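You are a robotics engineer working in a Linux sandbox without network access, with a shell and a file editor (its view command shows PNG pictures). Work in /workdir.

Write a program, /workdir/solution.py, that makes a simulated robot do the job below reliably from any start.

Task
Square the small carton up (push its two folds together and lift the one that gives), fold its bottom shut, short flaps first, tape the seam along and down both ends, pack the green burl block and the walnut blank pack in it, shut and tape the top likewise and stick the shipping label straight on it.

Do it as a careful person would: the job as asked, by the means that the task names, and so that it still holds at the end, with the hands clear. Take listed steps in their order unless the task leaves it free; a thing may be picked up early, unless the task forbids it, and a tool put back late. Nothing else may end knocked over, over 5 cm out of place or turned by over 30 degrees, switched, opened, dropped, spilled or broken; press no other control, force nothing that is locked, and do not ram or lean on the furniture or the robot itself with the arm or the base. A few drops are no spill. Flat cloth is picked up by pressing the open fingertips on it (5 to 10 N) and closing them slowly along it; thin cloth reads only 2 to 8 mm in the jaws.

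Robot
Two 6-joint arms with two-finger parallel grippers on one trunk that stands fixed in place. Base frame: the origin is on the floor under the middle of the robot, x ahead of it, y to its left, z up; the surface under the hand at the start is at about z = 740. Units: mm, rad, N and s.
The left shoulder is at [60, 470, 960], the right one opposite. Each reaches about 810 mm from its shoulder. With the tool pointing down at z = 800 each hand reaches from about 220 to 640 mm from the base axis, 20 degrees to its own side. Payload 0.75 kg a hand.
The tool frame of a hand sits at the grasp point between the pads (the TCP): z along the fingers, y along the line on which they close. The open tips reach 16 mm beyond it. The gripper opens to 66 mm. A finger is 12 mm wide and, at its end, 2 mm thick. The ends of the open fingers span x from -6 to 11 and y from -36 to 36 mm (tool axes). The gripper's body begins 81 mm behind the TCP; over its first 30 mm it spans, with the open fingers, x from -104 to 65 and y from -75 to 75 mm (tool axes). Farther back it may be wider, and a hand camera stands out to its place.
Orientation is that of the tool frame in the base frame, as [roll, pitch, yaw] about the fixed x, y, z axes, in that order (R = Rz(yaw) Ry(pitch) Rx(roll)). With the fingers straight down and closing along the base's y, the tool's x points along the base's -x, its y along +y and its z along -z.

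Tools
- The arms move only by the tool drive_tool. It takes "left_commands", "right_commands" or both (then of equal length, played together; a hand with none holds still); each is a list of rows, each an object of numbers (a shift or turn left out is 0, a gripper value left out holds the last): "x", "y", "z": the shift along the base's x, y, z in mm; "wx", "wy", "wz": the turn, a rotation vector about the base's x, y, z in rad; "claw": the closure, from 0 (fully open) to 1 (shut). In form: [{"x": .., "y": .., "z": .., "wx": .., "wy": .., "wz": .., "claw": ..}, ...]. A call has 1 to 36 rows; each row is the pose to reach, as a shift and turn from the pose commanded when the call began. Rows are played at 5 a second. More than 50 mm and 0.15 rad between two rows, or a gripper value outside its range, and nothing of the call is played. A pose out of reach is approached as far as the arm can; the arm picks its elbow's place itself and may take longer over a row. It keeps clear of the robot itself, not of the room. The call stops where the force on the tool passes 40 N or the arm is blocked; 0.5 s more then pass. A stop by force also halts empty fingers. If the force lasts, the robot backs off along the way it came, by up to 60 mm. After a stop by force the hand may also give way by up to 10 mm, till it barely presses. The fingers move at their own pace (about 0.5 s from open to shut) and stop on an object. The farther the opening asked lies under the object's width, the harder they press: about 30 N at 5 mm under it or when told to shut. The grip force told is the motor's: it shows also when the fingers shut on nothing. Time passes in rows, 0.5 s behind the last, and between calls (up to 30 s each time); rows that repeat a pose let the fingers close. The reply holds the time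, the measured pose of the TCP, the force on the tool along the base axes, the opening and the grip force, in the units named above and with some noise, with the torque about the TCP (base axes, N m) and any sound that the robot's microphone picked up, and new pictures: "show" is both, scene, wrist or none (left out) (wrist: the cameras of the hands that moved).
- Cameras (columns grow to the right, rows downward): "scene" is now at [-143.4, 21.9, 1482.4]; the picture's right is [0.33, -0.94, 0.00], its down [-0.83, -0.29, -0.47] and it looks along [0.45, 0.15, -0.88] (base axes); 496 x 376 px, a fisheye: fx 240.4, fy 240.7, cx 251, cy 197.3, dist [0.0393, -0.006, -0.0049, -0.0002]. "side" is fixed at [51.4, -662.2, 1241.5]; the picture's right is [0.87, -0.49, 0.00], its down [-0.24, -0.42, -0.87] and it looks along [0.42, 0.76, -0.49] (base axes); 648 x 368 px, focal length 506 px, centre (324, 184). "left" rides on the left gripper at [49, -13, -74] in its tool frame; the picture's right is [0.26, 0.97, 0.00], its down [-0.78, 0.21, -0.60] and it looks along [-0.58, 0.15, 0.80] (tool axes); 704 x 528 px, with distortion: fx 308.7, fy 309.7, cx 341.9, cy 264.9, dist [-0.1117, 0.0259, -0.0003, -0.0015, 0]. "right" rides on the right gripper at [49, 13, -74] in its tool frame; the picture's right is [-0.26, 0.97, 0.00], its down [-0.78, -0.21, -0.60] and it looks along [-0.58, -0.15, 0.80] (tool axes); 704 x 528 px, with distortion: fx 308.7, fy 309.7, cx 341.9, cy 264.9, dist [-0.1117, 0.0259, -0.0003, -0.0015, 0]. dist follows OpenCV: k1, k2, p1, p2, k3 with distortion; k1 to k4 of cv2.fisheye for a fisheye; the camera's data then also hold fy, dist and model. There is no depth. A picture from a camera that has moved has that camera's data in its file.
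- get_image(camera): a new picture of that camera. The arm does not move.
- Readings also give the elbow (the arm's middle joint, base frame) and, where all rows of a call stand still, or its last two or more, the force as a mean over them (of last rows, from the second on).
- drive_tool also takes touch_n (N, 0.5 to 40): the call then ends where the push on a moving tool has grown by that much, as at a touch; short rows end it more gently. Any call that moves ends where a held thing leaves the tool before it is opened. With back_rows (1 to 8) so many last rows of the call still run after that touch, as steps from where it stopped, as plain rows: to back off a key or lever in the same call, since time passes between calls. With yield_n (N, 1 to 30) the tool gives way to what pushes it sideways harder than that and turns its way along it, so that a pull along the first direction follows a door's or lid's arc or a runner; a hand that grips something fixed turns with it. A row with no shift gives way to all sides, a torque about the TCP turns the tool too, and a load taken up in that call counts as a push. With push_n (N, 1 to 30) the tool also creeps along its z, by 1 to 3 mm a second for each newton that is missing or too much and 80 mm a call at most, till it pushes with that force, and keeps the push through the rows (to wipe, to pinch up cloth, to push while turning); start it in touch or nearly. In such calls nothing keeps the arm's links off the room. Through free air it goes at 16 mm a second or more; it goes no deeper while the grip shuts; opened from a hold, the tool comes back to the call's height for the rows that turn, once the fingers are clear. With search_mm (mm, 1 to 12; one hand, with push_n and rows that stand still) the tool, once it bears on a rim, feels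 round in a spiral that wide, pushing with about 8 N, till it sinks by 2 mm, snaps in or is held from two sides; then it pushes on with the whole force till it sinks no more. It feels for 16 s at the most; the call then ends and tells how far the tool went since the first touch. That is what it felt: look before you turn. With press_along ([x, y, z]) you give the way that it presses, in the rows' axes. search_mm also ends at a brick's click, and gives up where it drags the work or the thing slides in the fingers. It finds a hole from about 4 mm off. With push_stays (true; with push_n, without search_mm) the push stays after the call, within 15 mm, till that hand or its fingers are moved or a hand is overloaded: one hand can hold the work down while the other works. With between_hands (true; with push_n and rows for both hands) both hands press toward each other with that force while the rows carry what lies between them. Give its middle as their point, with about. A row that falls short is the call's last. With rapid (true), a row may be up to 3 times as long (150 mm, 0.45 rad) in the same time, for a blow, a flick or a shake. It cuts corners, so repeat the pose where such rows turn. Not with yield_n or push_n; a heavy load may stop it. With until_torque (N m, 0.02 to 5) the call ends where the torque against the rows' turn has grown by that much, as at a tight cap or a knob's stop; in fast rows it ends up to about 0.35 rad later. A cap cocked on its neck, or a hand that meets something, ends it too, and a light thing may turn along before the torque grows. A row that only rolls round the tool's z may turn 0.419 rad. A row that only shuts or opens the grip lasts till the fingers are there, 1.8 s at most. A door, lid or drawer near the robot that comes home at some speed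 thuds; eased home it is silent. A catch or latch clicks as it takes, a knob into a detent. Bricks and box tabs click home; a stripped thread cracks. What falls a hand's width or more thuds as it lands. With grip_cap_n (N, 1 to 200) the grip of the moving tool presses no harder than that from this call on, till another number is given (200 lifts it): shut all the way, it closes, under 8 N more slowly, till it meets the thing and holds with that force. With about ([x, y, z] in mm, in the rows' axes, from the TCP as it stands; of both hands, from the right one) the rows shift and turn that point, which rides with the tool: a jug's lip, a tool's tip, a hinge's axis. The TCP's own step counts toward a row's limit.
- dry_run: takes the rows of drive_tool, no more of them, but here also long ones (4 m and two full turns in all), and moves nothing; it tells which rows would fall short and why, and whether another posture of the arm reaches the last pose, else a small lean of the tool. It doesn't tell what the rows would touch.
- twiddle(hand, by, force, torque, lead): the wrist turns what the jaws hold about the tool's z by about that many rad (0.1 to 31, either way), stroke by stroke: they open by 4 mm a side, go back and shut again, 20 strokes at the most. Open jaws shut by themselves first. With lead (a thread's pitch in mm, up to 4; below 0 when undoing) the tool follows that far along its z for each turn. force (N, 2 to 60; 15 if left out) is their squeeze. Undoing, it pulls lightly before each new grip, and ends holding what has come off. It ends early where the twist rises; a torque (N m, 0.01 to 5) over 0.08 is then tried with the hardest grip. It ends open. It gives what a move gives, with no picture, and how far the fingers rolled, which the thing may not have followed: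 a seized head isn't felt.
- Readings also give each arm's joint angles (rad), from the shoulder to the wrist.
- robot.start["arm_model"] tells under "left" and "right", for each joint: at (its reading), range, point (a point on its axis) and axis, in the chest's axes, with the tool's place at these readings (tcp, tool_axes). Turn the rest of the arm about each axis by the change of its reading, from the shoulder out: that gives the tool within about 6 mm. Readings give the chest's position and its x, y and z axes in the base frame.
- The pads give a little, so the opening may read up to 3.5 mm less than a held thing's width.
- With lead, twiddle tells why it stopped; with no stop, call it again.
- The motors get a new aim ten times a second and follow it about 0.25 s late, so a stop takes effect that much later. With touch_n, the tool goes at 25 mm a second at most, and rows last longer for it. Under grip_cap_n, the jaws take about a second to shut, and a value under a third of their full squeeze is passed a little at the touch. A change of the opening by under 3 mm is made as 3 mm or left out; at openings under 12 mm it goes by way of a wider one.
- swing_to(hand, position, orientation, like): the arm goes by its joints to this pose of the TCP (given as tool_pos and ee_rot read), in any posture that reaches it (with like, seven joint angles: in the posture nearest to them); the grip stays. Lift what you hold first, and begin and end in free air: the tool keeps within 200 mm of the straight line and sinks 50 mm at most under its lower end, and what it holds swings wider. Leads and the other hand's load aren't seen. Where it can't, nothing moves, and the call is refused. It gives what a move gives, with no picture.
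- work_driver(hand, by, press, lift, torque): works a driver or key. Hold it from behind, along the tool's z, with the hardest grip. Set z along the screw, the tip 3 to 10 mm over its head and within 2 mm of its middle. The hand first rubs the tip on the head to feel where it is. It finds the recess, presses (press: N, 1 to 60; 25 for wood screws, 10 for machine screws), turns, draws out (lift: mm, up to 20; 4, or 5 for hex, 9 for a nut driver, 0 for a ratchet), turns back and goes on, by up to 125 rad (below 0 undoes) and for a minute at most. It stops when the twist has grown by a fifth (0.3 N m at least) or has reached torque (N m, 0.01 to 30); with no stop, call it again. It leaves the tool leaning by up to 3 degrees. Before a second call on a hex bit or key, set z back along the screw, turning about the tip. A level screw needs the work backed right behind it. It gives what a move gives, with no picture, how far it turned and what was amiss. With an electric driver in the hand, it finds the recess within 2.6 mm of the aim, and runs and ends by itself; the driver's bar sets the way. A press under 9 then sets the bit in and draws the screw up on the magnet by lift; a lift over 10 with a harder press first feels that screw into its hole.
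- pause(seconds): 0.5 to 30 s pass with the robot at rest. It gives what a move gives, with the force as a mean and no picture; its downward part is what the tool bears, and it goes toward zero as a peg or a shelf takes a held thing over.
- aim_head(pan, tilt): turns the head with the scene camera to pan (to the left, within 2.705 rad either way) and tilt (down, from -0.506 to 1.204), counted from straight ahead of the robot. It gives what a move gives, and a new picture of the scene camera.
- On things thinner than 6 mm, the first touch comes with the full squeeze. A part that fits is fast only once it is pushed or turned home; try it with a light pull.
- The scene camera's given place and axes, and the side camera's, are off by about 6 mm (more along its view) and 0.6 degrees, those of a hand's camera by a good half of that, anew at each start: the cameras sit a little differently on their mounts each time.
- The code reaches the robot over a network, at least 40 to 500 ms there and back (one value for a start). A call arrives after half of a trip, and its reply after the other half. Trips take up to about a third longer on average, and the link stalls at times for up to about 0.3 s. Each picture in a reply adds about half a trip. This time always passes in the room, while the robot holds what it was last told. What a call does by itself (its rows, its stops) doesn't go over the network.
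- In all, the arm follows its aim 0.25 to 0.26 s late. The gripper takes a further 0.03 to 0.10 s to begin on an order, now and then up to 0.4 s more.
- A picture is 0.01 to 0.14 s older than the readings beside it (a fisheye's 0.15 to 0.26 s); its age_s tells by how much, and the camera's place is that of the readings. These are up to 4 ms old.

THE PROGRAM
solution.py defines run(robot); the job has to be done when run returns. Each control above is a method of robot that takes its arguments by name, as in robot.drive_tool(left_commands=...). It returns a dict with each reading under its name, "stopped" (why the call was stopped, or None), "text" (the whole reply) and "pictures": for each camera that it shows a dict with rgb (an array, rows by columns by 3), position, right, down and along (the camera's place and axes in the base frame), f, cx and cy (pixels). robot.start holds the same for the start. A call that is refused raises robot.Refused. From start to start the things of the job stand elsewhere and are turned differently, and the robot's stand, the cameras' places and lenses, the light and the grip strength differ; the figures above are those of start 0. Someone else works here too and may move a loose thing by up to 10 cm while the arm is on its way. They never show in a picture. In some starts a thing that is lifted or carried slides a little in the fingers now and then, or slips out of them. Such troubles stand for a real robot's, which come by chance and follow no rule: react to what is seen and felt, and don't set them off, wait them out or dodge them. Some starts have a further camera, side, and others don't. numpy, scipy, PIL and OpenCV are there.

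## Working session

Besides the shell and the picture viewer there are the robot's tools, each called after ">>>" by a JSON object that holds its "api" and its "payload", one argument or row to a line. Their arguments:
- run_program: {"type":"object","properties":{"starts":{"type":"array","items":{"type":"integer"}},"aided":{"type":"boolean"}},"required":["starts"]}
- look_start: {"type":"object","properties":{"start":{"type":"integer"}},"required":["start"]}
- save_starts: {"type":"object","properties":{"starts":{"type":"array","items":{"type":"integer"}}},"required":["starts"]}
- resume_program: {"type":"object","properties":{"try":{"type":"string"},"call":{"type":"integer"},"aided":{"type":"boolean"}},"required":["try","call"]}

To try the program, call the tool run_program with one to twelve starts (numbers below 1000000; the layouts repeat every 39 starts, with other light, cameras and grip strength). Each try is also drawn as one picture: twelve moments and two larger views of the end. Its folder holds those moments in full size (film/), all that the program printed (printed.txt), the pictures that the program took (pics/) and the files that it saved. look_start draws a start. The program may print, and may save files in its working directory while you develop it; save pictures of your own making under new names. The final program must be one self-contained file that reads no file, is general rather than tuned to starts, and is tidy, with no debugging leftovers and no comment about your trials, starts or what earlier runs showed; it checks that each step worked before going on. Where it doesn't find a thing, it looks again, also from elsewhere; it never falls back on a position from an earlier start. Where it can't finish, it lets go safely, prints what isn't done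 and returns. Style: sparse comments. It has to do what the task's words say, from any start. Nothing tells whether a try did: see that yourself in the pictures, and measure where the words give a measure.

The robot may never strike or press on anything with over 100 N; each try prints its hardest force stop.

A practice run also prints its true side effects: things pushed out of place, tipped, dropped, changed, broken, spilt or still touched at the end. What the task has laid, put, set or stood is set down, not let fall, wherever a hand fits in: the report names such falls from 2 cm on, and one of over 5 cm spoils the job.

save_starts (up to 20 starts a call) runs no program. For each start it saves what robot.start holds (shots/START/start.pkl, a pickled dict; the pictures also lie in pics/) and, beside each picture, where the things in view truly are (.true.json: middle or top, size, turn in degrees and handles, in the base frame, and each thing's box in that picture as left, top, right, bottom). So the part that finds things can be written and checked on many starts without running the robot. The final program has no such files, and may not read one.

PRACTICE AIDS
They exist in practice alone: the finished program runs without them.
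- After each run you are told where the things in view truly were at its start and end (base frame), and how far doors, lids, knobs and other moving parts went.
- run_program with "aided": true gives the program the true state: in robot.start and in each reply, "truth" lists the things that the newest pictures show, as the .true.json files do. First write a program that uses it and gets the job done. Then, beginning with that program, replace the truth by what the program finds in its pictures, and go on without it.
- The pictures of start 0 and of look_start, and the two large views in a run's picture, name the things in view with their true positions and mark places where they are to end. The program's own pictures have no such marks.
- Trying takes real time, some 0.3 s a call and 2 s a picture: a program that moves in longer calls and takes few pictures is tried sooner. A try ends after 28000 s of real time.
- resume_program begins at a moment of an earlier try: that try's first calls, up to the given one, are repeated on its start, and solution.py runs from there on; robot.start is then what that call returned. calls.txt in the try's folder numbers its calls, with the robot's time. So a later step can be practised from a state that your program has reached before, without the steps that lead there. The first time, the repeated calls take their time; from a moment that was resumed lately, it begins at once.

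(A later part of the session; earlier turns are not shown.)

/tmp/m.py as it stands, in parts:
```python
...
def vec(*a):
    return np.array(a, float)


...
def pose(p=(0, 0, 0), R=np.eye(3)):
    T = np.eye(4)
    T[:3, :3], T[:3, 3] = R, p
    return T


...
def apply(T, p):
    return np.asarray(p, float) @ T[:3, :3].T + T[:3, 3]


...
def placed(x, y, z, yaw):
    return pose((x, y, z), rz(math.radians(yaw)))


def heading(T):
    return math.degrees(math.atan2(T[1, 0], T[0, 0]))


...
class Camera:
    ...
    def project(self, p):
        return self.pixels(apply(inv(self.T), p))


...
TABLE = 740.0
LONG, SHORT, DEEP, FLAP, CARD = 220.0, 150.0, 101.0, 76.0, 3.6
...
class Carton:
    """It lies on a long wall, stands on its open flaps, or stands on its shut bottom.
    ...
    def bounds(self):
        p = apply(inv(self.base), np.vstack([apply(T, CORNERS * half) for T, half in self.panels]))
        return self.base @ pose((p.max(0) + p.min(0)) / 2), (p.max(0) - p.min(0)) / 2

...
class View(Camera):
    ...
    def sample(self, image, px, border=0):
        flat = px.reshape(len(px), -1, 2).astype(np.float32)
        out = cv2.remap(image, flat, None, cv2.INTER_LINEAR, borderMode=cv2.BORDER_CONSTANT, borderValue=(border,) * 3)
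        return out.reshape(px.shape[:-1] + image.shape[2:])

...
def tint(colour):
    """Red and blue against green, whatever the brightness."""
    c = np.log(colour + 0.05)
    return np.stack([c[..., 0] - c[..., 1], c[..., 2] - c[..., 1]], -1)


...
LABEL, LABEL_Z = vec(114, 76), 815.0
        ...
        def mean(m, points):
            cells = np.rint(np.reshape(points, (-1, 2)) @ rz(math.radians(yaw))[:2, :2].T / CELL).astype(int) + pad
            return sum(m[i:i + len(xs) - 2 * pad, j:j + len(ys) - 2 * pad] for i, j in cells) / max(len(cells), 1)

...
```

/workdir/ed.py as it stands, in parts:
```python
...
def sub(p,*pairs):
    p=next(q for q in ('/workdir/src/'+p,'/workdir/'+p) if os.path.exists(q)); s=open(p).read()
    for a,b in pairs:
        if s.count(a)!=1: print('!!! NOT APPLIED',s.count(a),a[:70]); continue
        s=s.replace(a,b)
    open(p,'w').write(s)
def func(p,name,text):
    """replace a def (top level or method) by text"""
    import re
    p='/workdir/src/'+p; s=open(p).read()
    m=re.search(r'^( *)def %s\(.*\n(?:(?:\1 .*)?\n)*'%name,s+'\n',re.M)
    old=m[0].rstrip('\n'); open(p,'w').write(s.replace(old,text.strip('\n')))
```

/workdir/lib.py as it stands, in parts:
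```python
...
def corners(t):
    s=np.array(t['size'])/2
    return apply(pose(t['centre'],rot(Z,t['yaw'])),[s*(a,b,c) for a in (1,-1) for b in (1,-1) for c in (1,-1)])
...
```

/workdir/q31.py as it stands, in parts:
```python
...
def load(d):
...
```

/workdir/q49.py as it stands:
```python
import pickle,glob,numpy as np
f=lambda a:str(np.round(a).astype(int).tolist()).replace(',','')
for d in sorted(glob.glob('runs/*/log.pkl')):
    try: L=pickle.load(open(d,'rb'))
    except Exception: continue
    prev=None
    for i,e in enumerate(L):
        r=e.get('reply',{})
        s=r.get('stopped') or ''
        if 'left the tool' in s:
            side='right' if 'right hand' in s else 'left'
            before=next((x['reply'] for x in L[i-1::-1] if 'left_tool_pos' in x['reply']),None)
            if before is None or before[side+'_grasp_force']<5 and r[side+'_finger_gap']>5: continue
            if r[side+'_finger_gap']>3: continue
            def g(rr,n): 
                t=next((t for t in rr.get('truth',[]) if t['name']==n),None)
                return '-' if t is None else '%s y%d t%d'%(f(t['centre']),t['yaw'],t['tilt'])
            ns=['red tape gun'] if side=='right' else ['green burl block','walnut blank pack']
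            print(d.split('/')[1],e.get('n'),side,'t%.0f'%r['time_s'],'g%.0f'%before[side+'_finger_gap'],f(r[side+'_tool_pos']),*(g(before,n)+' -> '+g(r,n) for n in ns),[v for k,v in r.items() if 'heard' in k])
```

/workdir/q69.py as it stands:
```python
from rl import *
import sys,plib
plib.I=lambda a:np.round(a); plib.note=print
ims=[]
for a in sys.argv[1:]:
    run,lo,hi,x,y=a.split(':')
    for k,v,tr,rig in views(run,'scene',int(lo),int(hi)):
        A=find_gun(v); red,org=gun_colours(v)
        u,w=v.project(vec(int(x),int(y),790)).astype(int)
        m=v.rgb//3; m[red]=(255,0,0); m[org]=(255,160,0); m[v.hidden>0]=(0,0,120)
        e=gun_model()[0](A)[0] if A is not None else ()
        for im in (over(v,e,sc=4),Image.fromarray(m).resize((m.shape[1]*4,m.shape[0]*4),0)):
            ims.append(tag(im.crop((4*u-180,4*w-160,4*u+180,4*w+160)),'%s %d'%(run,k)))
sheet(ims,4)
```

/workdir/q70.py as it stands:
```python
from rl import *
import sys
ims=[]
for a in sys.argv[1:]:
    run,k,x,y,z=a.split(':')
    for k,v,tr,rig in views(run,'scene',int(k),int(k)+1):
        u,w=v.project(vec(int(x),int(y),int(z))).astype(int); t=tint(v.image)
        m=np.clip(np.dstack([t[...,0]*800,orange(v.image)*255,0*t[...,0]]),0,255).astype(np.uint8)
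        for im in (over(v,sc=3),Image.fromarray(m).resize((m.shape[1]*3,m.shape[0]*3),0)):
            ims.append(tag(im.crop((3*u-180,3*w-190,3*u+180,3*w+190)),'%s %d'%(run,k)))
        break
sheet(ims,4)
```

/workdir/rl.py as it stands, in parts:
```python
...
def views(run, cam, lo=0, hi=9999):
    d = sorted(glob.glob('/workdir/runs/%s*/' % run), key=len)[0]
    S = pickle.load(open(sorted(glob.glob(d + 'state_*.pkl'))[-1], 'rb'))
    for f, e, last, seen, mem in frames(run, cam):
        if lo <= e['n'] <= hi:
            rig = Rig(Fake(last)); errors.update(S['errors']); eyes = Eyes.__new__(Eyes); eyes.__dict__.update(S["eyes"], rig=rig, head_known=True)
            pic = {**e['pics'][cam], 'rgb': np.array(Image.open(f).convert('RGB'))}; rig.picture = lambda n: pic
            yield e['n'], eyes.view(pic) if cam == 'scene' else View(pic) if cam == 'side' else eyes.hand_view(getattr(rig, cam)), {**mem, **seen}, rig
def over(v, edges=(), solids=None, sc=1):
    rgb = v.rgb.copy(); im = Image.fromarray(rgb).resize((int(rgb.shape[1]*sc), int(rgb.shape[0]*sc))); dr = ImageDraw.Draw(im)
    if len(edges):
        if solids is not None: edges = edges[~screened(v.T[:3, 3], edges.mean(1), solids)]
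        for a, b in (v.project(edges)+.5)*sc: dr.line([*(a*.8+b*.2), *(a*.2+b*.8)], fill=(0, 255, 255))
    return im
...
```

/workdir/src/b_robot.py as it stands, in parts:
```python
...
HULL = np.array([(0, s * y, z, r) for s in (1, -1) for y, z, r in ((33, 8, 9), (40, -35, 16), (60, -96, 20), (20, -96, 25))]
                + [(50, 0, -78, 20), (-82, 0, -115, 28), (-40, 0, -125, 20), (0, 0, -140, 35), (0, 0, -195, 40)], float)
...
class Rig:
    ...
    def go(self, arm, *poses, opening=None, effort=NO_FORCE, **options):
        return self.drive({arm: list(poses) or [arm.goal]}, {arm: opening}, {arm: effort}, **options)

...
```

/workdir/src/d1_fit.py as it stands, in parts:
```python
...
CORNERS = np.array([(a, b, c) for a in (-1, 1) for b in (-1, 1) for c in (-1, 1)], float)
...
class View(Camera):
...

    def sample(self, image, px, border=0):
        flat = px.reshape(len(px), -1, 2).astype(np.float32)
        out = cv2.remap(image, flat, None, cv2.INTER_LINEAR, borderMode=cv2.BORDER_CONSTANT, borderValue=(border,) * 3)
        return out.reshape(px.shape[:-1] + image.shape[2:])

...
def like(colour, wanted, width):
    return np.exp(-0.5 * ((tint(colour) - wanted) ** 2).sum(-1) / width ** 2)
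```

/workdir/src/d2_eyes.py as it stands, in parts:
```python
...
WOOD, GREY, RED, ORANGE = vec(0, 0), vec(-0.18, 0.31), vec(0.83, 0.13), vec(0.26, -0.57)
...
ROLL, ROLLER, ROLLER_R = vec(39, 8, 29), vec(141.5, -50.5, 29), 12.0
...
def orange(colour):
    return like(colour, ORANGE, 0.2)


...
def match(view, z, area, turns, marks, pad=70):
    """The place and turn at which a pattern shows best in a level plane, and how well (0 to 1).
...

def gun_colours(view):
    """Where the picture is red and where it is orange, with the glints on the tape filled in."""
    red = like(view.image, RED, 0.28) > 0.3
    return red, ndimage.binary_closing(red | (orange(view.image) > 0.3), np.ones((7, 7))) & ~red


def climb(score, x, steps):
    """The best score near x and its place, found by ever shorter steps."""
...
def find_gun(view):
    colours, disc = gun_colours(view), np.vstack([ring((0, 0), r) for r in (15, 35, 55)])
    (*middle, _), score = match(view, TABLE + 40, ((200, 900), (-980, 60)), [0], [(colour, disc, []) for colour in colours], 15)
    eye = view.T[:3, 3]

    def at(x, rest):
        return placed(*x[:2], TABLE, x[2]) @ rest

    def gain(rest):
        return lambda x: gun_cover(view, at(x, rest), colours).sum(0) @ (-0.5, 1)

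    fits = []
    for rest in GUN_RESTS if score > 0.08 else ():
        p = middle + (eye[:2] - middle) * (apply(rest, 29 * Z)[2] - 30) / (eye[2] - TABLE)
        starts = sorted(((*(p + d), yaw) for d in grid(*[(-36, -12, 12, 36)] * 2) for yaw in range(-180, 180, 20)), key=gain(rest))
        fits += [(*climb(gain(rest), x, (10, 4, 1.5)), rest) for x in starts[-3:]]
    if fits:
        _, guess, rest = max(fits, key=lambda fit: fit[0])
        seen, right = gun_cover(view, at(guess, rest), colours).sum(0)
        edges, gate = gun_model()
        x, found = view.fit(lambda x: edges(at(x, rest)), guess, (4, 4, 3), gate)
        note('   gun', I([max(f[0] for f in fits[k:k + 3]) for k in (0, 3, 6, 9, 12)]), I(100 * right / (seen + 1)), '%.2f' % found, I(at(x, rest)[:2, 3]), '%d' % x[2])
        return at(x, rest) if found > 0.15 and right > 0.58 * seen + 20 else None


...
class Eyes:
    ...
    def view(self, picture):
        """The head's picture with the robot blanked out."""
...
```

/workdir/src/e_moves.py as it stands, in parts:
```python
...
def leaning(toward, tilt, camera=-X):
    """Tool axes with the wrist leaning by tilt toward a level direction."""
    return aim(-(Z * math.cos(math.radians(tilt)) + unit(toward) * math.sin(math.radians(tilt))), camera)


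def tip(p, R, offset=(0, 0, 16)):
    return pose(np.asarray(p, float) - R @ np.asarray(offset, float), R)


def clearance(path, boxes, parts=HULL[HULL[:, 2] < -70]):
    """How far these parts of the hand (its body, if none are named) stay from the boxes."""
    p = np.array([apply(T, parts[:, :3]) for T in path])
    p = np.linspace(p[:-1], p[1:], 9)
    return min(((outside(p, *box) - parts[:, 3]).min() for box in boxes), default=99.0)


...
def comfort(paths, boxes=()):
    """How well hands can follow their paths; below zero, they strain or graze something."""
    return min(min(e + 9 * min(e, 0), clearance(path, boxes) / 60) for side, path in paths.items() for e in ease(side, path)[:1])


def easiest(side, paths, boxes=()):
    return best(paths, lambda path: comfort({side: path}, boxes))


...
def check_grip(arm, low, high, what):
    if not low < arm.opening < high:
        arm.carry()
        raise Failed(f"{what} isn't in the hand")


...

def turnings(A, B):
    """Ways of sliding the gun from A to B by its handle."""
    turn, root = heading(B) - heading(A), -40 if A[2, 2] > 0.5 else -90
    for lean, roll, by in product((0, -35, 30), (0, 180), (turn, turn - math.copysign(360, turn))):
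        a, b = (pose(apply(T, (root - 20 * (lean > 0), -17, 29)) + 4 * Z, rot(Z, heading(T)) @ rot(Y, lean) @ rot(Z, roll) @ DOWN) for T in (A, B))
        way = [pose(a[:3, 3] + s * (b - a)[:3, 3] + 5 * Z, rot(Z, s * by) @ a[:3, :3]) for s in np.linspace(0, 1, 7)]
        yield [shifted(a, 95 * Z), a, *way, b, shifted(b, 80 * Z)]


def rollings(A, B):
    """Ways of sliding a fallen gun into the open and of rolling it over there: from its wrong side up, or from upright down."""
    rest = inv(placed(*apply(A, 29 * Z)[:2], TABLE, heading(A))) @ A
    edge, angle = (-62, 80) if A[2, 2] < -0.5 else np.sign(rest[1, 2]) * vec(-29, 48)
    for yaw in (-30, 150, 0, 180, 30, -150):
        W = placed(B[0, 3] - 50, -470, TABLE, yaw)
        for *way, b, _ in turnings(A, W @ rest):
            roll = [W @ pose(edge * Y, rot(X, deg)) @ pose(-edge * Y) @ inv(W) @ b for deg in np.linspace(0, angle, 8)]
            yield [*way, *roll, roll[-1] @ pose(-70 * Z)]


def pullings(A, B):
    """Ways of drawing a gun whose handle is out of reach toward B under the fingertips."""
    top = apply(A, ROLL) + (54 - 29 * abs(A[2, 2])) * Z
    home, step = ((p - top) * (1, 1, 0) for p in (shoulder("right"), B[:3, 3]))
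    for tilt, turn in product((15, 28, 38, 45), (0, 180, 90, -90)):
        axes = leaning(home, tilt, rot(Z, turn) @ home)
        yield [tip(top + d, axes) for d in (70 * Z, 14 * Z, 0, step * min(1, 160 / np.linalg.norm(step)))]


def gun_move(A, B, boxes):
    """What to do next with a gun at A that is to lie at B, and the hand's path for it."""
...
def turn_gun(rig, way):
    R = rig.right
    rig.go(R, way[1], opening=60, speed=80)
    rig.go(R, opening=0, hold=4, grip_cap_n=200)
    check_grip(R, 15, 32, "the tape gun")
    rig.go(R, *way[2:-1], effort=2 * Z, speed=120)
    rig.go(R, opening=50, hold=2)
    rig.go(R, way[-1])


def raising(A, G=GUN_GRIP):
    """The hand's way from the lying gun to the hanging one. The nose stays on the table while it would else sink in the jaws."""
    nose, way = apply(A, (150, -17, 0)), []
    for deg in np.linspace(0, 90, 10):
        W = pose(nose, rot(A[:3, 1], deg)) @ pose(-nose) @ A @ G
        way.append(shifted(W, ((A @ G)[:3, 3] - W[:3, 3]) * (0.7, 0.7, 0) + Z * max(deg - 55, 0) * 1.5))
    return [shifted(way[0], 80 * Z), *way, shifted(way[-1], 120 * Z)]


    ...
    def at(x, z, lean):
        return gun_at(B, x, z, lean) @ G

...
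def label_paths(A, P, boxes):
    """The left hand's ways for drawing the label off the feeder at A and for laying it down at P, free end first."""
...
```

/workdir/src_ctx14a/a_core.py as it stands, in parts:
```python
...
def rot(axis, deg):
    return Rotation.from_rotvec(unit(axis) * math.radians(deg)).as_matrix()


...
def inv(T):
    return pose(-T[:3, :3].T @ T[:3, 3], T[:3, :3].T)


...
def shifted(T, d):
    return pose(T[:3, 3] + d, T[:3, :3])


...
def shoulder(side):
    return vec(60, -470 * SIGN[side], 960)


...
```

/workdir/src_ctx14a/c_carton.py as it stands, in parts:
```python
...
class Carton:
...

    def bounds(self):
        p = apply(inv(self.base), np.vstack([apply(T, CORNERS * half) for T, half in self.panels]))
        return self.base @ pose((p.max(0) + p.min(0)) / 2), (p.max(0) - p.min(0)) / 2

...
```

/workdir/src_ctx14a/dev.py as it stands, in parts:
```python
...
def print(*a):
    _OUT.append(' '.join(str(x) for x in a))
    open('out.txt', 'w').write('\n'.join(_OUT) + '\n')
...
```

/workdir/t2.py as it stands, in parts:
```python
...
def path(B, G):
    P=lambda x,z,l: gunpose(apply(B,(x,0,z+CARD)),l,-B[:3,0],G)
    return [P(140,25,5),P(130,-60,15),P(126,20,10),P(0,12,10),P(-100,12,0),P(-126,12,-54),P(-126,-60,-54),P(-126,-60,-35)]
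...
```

```bash
cd /workdir && python3 q70.py 092_start17:283:355:-120:900 092_start6:173:700:-480:790 092_start21:178:600:-270:790 092_start13:452:350:-560:790; cat > /tmp/a.py <<'E'
from rl import *
for k,v,tr,rig in views('092_start17','scene',283,283):
    box=Carton('on flaps',[354,-120,-26,90,1,90,90,90,90])
    p=apply(box.rim,[(x,7,CARD) for x in range(-100,101,20)]+[(x,50,CARD) for x in range(-100,101,50)])
    c=v.sample(v.image,v.project(p[None]))[0]; print(np.round(np.column_stack([tint(c),c.mean(1)]),2).T)
for k,v,tr,rig in views('092_start6','scene',173,173):
    u,w=v.project(vec(700,-480,790))
    px=np.array([[(u+(x-180)/4,w+(y-160)/4) for x,y in np.linspace((185,125),(140,240),12)]])
    c=v.sample(v.image,px)[0]; print(np.round(np.column_stack([tint(c),c.mean(1)]),2).T)
E
PYTHONPATH=. python3 /tmp/a.py
```

```text
Traceback (most recent call last):
  File "/tmp/a.py", line 1, in <module>
    from rl import *
  File "/workdir/rl.py", line 2, in <module>
    from plib import *
  File "/workdir/plib.py", line 1, in <module>
    from lib import *
  File "/workdir/lib.py", line 2, in <module>
    exec(open('/workdir/src/a_core.py').read())
    ~~~~^^^^^^^^^^^^^^^^^^^^^^^^^^^^^^^^^^^^^^^
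  File "<string>", line 6, in <module>
ModuleNotFoundError: No module named 'cv2'
```

View /workdir/v/m.png

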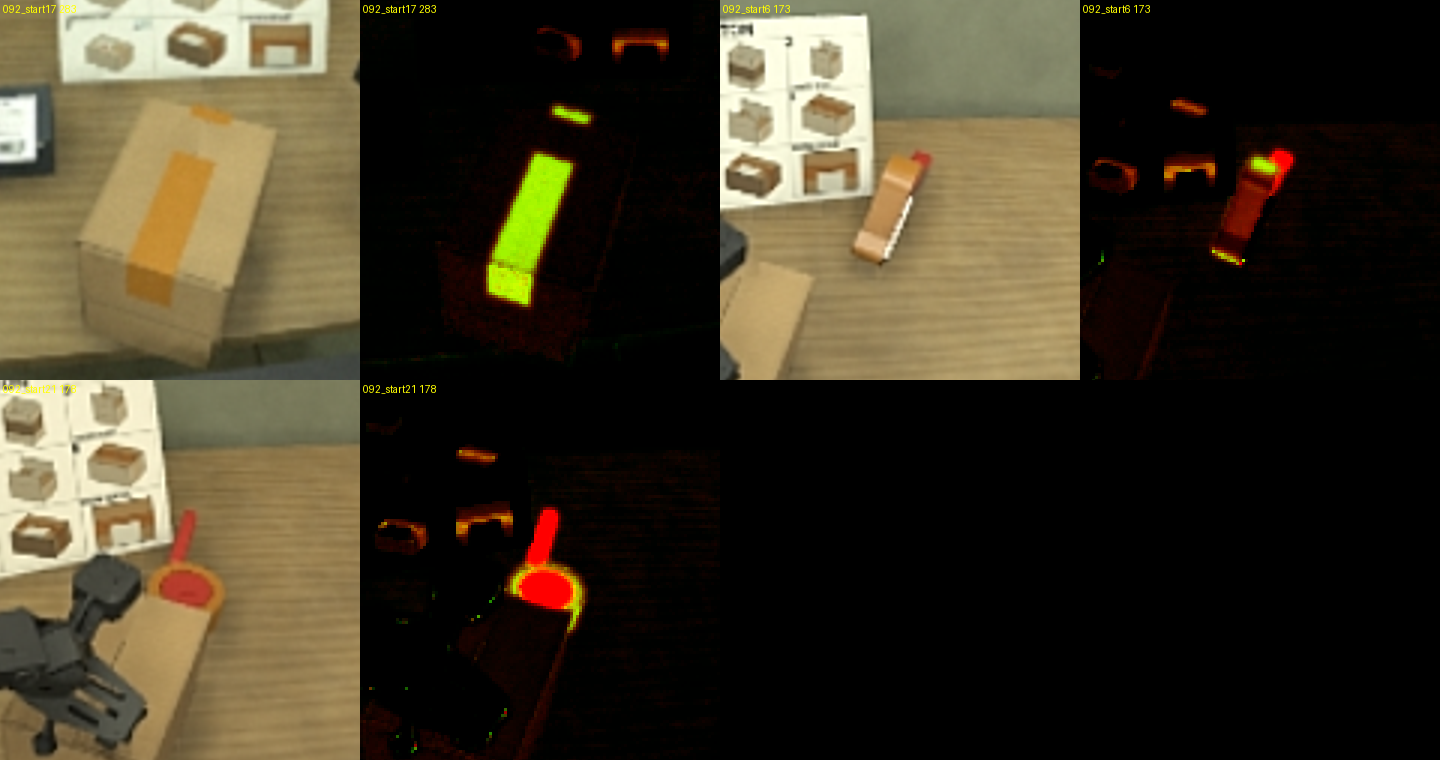

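```bash
cd /workdir && sed -n 96,137p runs/092_start17/out.txt | cut -c1-200; echo; grep -n "left hand): the force" -B14 -A3 runs/092_start8/out.txt | cut -c1-200 | head -30; sed -n 70,119p src/dev.py | grep -A8 "def gsnap"
```

```text
   gun [336 144 -2 70 200] 87 0.80 [451 -570] -124
[227 t567] see flaps [352 -122 -27 88 0 90 90 89 90] 0.75 true flaps [353 -122 -26 91 -1 91 95 91 97]
   gun [330 135 4 66 200] 87 0.80 [452 -569] -124
   gun shows 5103 4972
[235 t591] hover: flaps [353 -122 -26 91 -1 91 95 91 97] | roller [112 -10 32] lean 9 roll -2 | grip [-47 -17 31] phi 43 pry -0 g22 e[1 1 1] F[-2 -3 -6] M[-1 3 5]
   close [ 0.8  0.8 -0.9 -0.1  0.4  0.1] 0.85
   sight [114 -8 32]
     load 0.0 at 0.0
     load -0.2 at 5.0
     load -0.2 at 10.0
     load 0.6 at 15.0
     load 1.7 at 20.0
     load 4.7 at 15.2
[242 t602] pressed: flaps [353 -122 -26 91 -1 91 95 91 97] | roller [126 -3 -61] lean 11 roll -1 | grip [-47 -17 32] phi 43 pry -2 g22 e[2 0 0] F[1 -3 -6] M[4 -78 3]
   close [-6.4  0.3 -1.4  0.6 -0.4  0. ] 0.79
   sight [121 -2 -32]
[245 t609] edge: flaps [353 -122 -26 91 -1 91 95 91 97] | roller [115 2 28] lean 11 roll 1 | grip [-48 -17 32] phi 43 pry -3 g22 e[-2 5 -7] F[1 1 -6] M[0 2 1]
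   close [ 1.5  0.5 -0.7  0.3  0.4 -0.3] 0.80
   sight [110 -1 11]
     slack -1.0+19.0 F [3 0 -4]
     slack 7.0+18.9 F [4 2 -3]
     slack 15.0+11.9 F [5 1 0]
     slack 23.0+6.7 F [5 -1 4]
     slack 29.7+0.4 F [6 0 6]
[252 t618] on top: flaps [353 -122 -26 91 -1 91 95 91 97] | roller [116 0 7] lean 7 roll 5 | grip [-48 -16 32] phi 43 pry -2 g22 e[9 0 2] F[5 2 6] M[18 -8 -3]
   close [ 1.5  0.5 -0.9  0.3  0.6 -0.3] 0.57
   sight [10 -11 10]
     slack -1.0+3.2 F [2 2 4]
     slack 2.2+-0.1 F [2 1 5]
[256 t625] half: flaps [354 -122 -26 91 -1 91 95 91 97] | roller [4 -3 11] lean 11 roll 1 | grip [-47 -17 32] phi 38 pry 1 g22 e[2 3 1] F[2 2 5] M[-27 66 9]
     slack -6.0+6.5 F [-3 3 19]
     slack 0.5+0.1 F [-5 4 20]
     slack -1.0+0.7 F [2 1 3]
[262 t641] near end: flaps [352 -122 -27 91 -1 91 95 91 96] | roller [-86 -3 11] lean 7 roll 1 | grip [-47 -17 34] phi 38 pry 1 g22 e[1 2 0] F[2 2 3] M[-10 56 10]
     slack -1.0+5.7 F [-6 6 -4]
     slack 4.7+3.2 F [-7 6 -4]
     slack 7.8+1.8 F [-8 5 -4]
     slack 9.6+0.2 F [-7 7 -4]
[269 t658] seated: flaps [354 -123 -26 91 -1 91 94 90 95] | roller [-125 -4 -18] lean -56 roll -1 | grip [-46 -17 38] phi 35 pry 4 g23 e[-3 2 -1] F[-9 3 -4] M[-1 103 -3]
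[270 t661] near wall: flaps [354 -123 -26 91 -1 91 94 90 95] | roller [-124 -2 -67] lean -55 roll -1 | grip [-48 -17 38] phi 36 pry 5 g23 e[0 2 2] F[-7 -1 -2] M[-3 100 -6]
  [273] heard: snap
  rips [2, 3, 1]

97-   gun shows 5002 4852
98-  DROP 3 [436 -558 1098]
99-  [247] heard: thud
100-  LANDED [248 t591] -
101-   gun [244 26 82 92 116] 87 0.79 [569 -461] 143
102-   gun [241 22 78 90 114] 86 0.79 [569 -461] 144
103-   gun shows 3818 2512
104-  turn_gun from [569 -461 740] 144 1.0 comfort 0.30
105-   gun [332 146 0 70 186] 88 0.81 [449 -571] -123
106-  RECOVERED [260 t622]
107-   gun [336 148 5 70 188] 89 0.82 [449 -570] -124
108-[262 t622] see flaps [352 -130 -29 90 0 91 90 90 90] 0.73 true flaps [353 -131 -29 91 -1 90 92 90 90]
109-   gun [333 148 3 70 188] 88 0.81 [449 -570] -124
110-   gun shows 5051 4825
111:  [270] STOPPED stopped in row 12 (left hand): the force on the tool passed its limit 
112-  [270] heard: thud
113:  retry: stopped in row 12 (left hand): the force on the tool passed its limit at 40 N (the readings are from after the stop); the commanded pose is now the measured one
114:  FAILED: stopped in row 12 (left hand): the force on the tool passed its limit at 40 N (the readings are from after the stop); the commanded pose is now the measured one
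115-   gun [249 24 74 40 66] 87 0.73 [741 -382] 106
116-   gun [243 26 75 39 66] 86 0.73 [741 -382] 107
117-   gun shows 6066 5932
def gsnap(rig, tag):
    R = rig.right
    if not SNAPS: return
    b, t = true_carton(rig), rig.robot.seen.get('red tape gun')
    s = '%s %s: %s' % (head(rig), tag, tbox(rig))
    if t is None and SNAPS > 1:
        rig.picture('right'); t = rig.robot.seen.get('red tape gun')
    if b is not None and t is not None:
        c, h = np.array(t['centre'], float), np.array(t['handles'][0], float)
```

```bash
cd /workdir && sed -n 70,119p src/dev.py | grep -A5 "def lsnap"; cat mock_extra.py; ./mockall.sh > /tmp/all.txt; ./mf.sh 'label|FAIL|Error'; grep -c . /tmp/all.txt
```

```text
def lsnap(rig, tag):
    if SNAPS:
        state(rig, tag, tthing(rig, 'shipping label'))
def gsnap(rig, tag):
    R = rig.right
    if not SNAPS: return
Eyes.held_gun=lambda e,T,box:T

gun_seen_at=lambda *a:True; block_seen_at=lambda *a:True; tape_shares=lambda *a:(1,1,1)
Job.label_at=staticmethod(lambda v,P:P if P[2,3]>830 else None)
_turnings=turnings
def turnings(A,B): W['goal']=B; return _turnings(A,B)
30 margin left stick_label/lay_label 3
78
```

```bash
cd /workdir && cat > q71.py <<'E'
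from plib import *
LAY=pickle.load(open('layouts.pkl','rb'))
for s in range(39):
    W=LAY[s]; x=max(350,{200:230,250:264,300:312}[W['edge']]+96); A=W['label']
    feeder=[(A @ pose((26, 0, -38)), vec(59, 60, 38)), (A, vec(*LABEL / 2, 1))]
    out=[]
    for dy in (10,-40,-80):
        box=Carton.at('on bottom',placed(max(365,x),-85+dy,TABLE,-33),(90,)*4); P=box.rim@pose((0,-30,CARD))
        boxes=[*feeder,box.bounds()]
        take,lay=label_paths(A,P,boxes)
        c=[comfort({'left':p},boxes) for p in (take,lay)]
        out.append('%.2f %.2f cl%.0f'%(*c,clearance(take,boxes[2:],HULL)))
        if min(c)>0.11: break
    print(s,np.round(A[:2,3]),round(heading(A)),x,' | '.join(out))
E
python3 q71.py
```

```text
0 [547. 231.] 0 360 0.30 0.30 cl91
1 [505. 140.] 0 350 0.30 0.30 cl21
2 [596. 250.] 20 360 0.30 0.30 cl99
3 [505. 140.] 0 350 0.30 0.30 cl21
4 [555. 140.] 0 360 0.30 0.30 cl33
5 [605. 240.] 0 408 0.30 0.30 cl104
6 [589. 170.] -3 360 0.30 0.30 cl71
7 [547. 206.] -25 350 0.21 0.24 cl165
8 [555. 190.] 0 360 0.30 0.30 cl64
9 [635. 156.] 12 408 0.30 0.30 cl42
10 [546.  31.] 28 350 -0.37 0.21 cl-22 | 0.30 -0.18 cl29 | 0.17 0.30 cl12
11 [608.  72.] -10 360 0.30 0.30 cl30
12 [505. 190.] 0 350 0.30 0.30 cl47
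13 [562. 233.] -22 360 0.21 0.24 cl186
14 [575. 227.] 2 360 0.30 0.30 cl97
15 [511. 251.] -24 360 0.28 0.24 cl198
16 [586. 269.] 10 360 0.30 0.30 cl119
17 [556.  78.] -2 360 0.23 0.30 cl14
18 [561. 253.] -37 360 0.30 0.30 cl214
19 [561. 112.] -20 360 0.30 0.30 cl53
20 [522. 292.] 4 350 0.30 0.30 cl128
21 [514. 223.] 2 360 0.30 0.30 cl70
22 [494.  61.] -2 350 0.22 0.24 cl13
23 [575. 149.] -16 360 0.30 0.30 cl76
24 [554. 204.] -28 360 0.28 0.24 cl174
25 [584. 183.] -15 360 0.29 0.30 cl104
26 [519. 173.] -10 350 0.30 0.30 cl59
27 [527. 123.] 29 350 0.06 0.21 cl4 | 0.27 0.30 cl16
28 [555. 140.] 0 360 0.30 0.30 cl33
29 [555. 140.] -6 360 0.30 0.30 cl41
30 [548. -20.] 2 360 -0.33 0.21 cl-20 | 0.20 0.28 cl12
31 [496. 269.] 10 360 0.30 0.30 cl88
32 [584. 305.] -28 360 0.26 0.30 cl245
33 [552. 172.] -12 350 0.30 0.30 cl73
34 [606. 128.] 5 350 0.30 0.30 cl39
35 [513.   1.] -27 360 0.22 0.30 cl13
36 [547. 172.] -13 350 0.30 0.30 cl74
37 [564. 179.] 21 360 0.30 0.30 cl37
38 [505. 190.] 0 350 0.30 0.30 cl47
```

```bash
cd /workdir && python3 q49.py | grep -c left; grep -h "FAILED\|retry" runs/08[3-9]*/out.txt runs/092*/out.txt | cut -c1-75 | sed 's/row [0-9]*/row/' | sort | uniq -c | sort -rn | head -30; cat ed.py
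```

```text
0
    329   retry: the tape gun isn't in the hand
    113   retry: stopped in row (right hand): the force on the tool passed its li
     51   retry: the right hand can't reach [ 690. -640.  809.]
     29   FAILED: the tape gun can't be seen
     25   retry: the right hand can't reach [ 812. -275.  916.]
     23   retry: the tape gun can't be seen
     23   FAILED: the tape gun isn't in the hand
     16   retry: the right hand can't reach [ 489. -557.  853.]
     12   retry: the right hand can't reach [ 811. -275.  916.]
     12   FAILED: stopped in row (right hand): the force on the tool passed its l
      9   FAILED: stopped in row (right hand): the force on the tool passed its 
      8   retry: the right hand can't reach [ 812. -276.  916.]
      8   retry: stopped in row (left hand): the force on the tool passed its lim
      8   FAILED: stopped in row (left hand): the force on the tool passed its li
      7   retry: the right hand can't reach [ 811. -276.  916.]
      6   FAILED: the carton can't be seen
      5   retry: the right hand lost what it held
      5   FAILED: the tape doesn't cover the seam and both ends
      5   FAILED: the right hand lost what it held
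      5   FAILED: the label on the carton can't be seen
      5   FAILED: the flat carton can't be seen
      5   FAILED: the flap isn't in the hand
      4   retry: the right hand can't reach [ 689. -640.  809.]
      4   FAILED: the walls won't stand square
      4   FAILED: the tape gun won't go to its place
      4   FAILED: the tape gun has shifted in the hand
      4   FAILED: the right hand can't reach [ 690. -640.  809.]
      4   FAILED: the right hand can't reach [ 489. -557.  853.]
      4   FAILED: the left hand can't reach [475. -48. 970.]
      4   FAILED: the left hand can't reach [421. -87. 739.]
import os
def sub(p,*pairs):
    p=next(q for q in ('/workdir/src/'+p,'/workdir/'+p) if os.path.exists(q)); s=open(p).read()
    for a,b in pairs:
        if s.count(a)!=1: print('!!! NOT APPLIED',s.count(a),a[:70]); continue
        s=s.replace(a,b)
    open(p,'w').write(s)
def func(p,name,text):
    """replace a def (top level or method) by text"""
    import re
    p='/workdir/src/'+p; s=open(p).read()
    m=re.search(r'^( *)def %s\(.*\n(?:(?:\1 .*)?\n)*'%name,s+'\n',re.M)
    old=m[0].rstrip('\n'); open(p,'w').write(s.replace(old,text.strip('\n')))
```

```bash
cd /workdir && grep -c "can't reach" runs/08[3-9]*/out.txt runs/092*/out.txt | grep -v ":0"; grep -h "FAILED\|retry" runs/092*/out.txt | cut -c1-75 | sed 's/row [0-9]*/row/' | sort | uniq -c | sort -rn | head -30; cat q60.py; for d in runs/092*; do echo -n "$d cracks $(grep -c ' arc ' $d/out.txt) bends $(grep -c ' over 1' $d/out.txt); "; done
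```

```text
runs/083_start12/out.txt:6
runs/083_start9/out.txt:6
runs/085_start32/out.txt:6
runs/088_start20/out.txt:2
runs/088_start27/out.txt:21
runs/089_start16/out.txt:61
runs/089_start18/out.txt:6
runs/089_start25/out.txt:61
    329   retry: the tape gun isn't in the hand
    113   retry: stopped in row (right hand): the force on the tool passed its li
     23   FAILED: the tape gun isn't in the hand
     13   retry: the tape gun can't be seen
      8   FAILED: the tape gun can't be seen
      8   FAILED: stopped in row (right hand): the force on the tool passed its l
      5   FAILED: the label on the carton can't be seen
      2   FAILED: the right hand lost what it held
      1   retry: the right hand lost what it held
      1   retry: stopped in row (left hand): the force on the tool passed its li
      1   FAILED: the tape doesn't cover the seam and both ends
      1   FAILED: stopped in row (left hand): the force on the tool passed its l
# coverage of gun_move over landing poses
import sys,subprocess,time
src=subprocess.getoutput("cat src/a_core.py src/b_robot.py src/c_carton.py src/d1_fit.py src/d2_eyes.py src/e_moves.py src/f_job.py | grep -Ev '^\\s*(note|state|[a-z]?snap)\\('")
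exec(src)
B=placed(450,-570,TABLE,-125); box=Carton.at('on flaps',placed(355,-115,0,-23),SHUT); boxes=[GROUND,STAND,box.bounds()]
rng=np.random.default_rng(0)
for k in map(int,sys.argv[1:]):
    print('rest',k); t=time.time(); n=0
    for x in range(750,299,-75):
        line=''
        for y in range(-300,-901,-100):
            for yaw in rng.uniform(0,90)+np.arange(4)*90:
                A=placed(x,y,TABLE,yaw)@GUN_RESTS[k]; n+=1
                act,way=gun_move(A,B,boxes); c=comfort({'right':way},boxes)
                ch={'turn_gun':'t','pull_gun':'p','topple_gun':'o'}[act.__name__]
                line+=ch if c>0 else '.'
            line+=' '
        print(x,line)
    print('%.2f s each'%((time.time()-t)/n))
runs/092_start0 cracks 1 bends 1; runs/092_start1 cracks 1 bends 1; runs/092_start10 cracks 1 bends 1; runs/092_start13 cracks 1 bends 1; runs/092_start15 cracks 1 bends 1; runs/092_start17 cracks 1 bends 1; runs/092_start19 cracks 1 bends 1; runs/092_start21 cracks 1 bends 1; runs/092_start4 cracks 1 bends 1; runs/092_start6 cracks 1 bends 1; runs/092_start7 cracks 1 bends 1; runs/092_start8 cracks 1 bends 1; 
```

```bash
cd /workdir && cp -r src src_ctx15a
grep -n "class Camera" -A28 src/a_core.py; cat > /tmp/e.py <<'E'
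import sys; sys.path.insert(0,'/workdir')
from ed import *
func('e_moves.py','rollings','''
def rollings(A, B):
    """Ways of sliding a fallen gun into the open and of rolling it over there: from its wrong side up, or from upright down."""
    rest = inv(placed(*apply(A, 29 * Z)[:2], TABLE, heading(A))) @ A
    edge, angle = np.sign(rest[1, 2]) * vec(-29, 48) if upright(A) else (-62, 80)
    for yaw in (-30, 150, 0, 180, 30, -150):
        W = placed(B[0, 3] - 40, -490, TABLE, yaw) @ pose(60 * X)
        for *way, b, _ in turnings(A, W @ rest):
            roll = [W @ pose(edge * Y, rot(X, deg)) @ pose(-edge * Y) @ inv(W) @ b for deg in np.linspace(0, angle, 8)]
            yield [*way, *roll, roll[-1] @ pose(-70 * Z)]
''')
func('e_moves.py','pullings','''
def pullings(A, B):
    """Ways of drawing a gun whose handle is out of reach toward B under the fingertips. An upright one is drawn sideways and tips over."""
    top = apply(A, ROLL) + (54 - 29 * abs(A[2, 2])) * Z
    home, step = ((p - top) * (1, 1, 0) for p in (shoulder("right"), B[:3, 3]))
    step = 120 * A[:3, 2] * np.sign(A[:3, 2] @ step - 80) if upright(A) else step * min(1, 160 / np.linalg.norm(step))
    for tilt, turn in product((15, 28, 38, 45), (0, 180, 90, -90)):
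        axes = leaning(home, tilt, rot(Z, turn) @ home)
        yield [tip(top + d, axes) for d in (70 * Z, 14 * Z, 0, step)]
''')
func('e_moves.py','gun_move','''
def gun_move(A, B, boxes, by_handle):
    """What to do next with a gun at A that is to lie at B, and the hand's path for it."""
    if upright(A):
        boxes = boxes + [(A @ pose(ROLL), vec(48, 48, 29)), (A @ pose((115, -43, 29)), vec(38, 18, 29))]
    way = easiest("right", (turnings if A[2, 2] > 0.5 else rollings)(A, B), boxes)
    return (turn_gun, way) if by_handle and comfort({"right": way}, boxes) > 0 else (pull_gun, easiest("right", pullings(A, B), boxes))
''')
sub('e_moves.py',('''def turnings(A, B):
''','''def upright(A):
    return abs(A[2, 2]) < 0.5


def turnings(A, B):
'''),('''    rig.go(R, way[1], opening=60, speed=80)
    rig.go(R, opening=0, hold=4, grip_cap_n=200)
    check_grip(R, 15, 32, "the tape gun")
    rig.go(R, *way[2:-1], effort=2 * Z, speed=120)
    rig.go(R, opening=50, hold=2)''','''    rig.go(R, way[1], speed=80)
    rig.go(R, opening=0, hold=4, grip_cap_n=200)
    check_grip(R, 15, 42, "the tape gun")
    rig.go(R, *way[2:-1], effort=2 * Z, speed=120)
    rig.go(R, opening=R.opening + 26, hold=2)'''.replace('R.opening + 26','60')),('shifted(way[-1], 120 * Z)]','shifted(way[-1], 70 * Z)]'))
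func('d2_eyes.py','gun_colours','''
def gun_colours(view):
    """Where the picture is red and where it shows tape, which its sheen may pale."""
    red = like(view.image, RED, 0.28) > 0.3
    tape = (orange(view.image) > 0.3) | (tint(view.image)[..., 0] > 0.08) & (view.image.mean(2) > 0.8)
    return red, ndimage.binary_closing(red | tape, np.ones((5, 5))) & ~red
''')
sub('d1_fit.py',('''    def sample(self''','''    def hide(self, points):
        """Leave out what lies behind the hull of these points."""
        cv2.fillConvexPoly(self.hidden, cv2.convexHull(np.int32(self.project(points).clip(-999, 1999))), 1)

    def sample(self'''))
sub('d2_eyes.py',('''    (*middle, _), score = match(view, TABLE + 40, ((200, 900), (-980, 60)), [0], [(colour, disc, []) for colour in colours], 15)''',
'''    (*middle, _), score = match(view, TABLE + 40, ((200, 900), (-980, 60)), [0], [(colour > view.hidden, disc, []) for colour in colours], 15)'''))
sub('c_carton.py',('''    def bounds(self):
        p = apply(inv(self.base), np.vstack([apply(T, CORNERS * half) for T, half in self.panels]))''','''    def corners(self):
        return np.vstack([apply(T, CORNERS * half) for T, half in self.panels])

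    def bounds(self):
        p = apply(inv(self.base), self.corners())'''))
E
python3 /tmp/e.py; python3 q69.py 092_start6:172:175:700:-480 092_start21:177:180:600:-270
```

```text
190:class Camera:
191-    def __init__(self, picture):
192-        self.rgb = picture["rgb"]
193-        self.T = pose(picture["position"], np.column_stack([picture[k] for k in ("right", "down", "along")]))
194-        u, _, vt = np.linalg.svd(self.T[:3, :3])
195-        self.T[:3, :3] = u @ vt
196-        self.K = np.array([[picture["f"], 0, picture["cx"]], [0, picture.get("fy", picture["f"]), picture["cy"]], [0, 0, 1.0]])
197-        self.fisheye = picture.get("model") == "fisheye"
198-        self.dist = np.array(picture.get("dist", np.zeros(5)), float)
199-
200-    def pixels(self, p):
201-        """Pixels of points given in the camera's own frame."""
202-        z = np.maximum(p[..., 2], 1e-3)
203-        x, y = p[..., 0] / z, p[..., 1] / z
204-        r2 = x * x + y * y
205-        d = self.dist
206-        if self.fisheye:
207-            r = np.sqrt(r2) + 1e-9
208-            t = np.arctan(r)
209-            k = t * (1 + d[0] * t ** 2 + d[1] * t ** 4 + d[2] * t ** 6 + d[3] * t ** 8) / r
210-            u, v = x * k, y * k
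211-        else:
212-            m = np.minimum(r2, 3.0)
213-            k = 1 + d[0] * m + d[1] * m ** 2 + d[4] * m ** 3
214-            u = x * k + 2 * d[2] * x * y + d[3] * (m + 2 * np.minimum(x * x, 3))
215-            v = y * k + d[2] * (m + 2 * np.minimum(y * y, 3)) + 2 * d[3] * x * y
216-        return np.stack([self.K[0, 0] * u + self.K[0, 2], self.K[1, 1] * v + self.K[1, 2]], -1)
217-
218-    def project(self, p):
   gun [-50. 142.  88.  42.  -4.] 86.0 0.19 [ 706. -513.] 142
   gun [-44. 112.  84.  45.  -6.] 78.0 0.19 [ 706. -520.] 140
   gun [ 42. -54. -22. -22. -48.] 56.0 0.57 [ 606. -274.] -203
   gun [ 57. -43.  -4.  -5. -28.] 58.0 0.63 [ 606. -278.] 155
```

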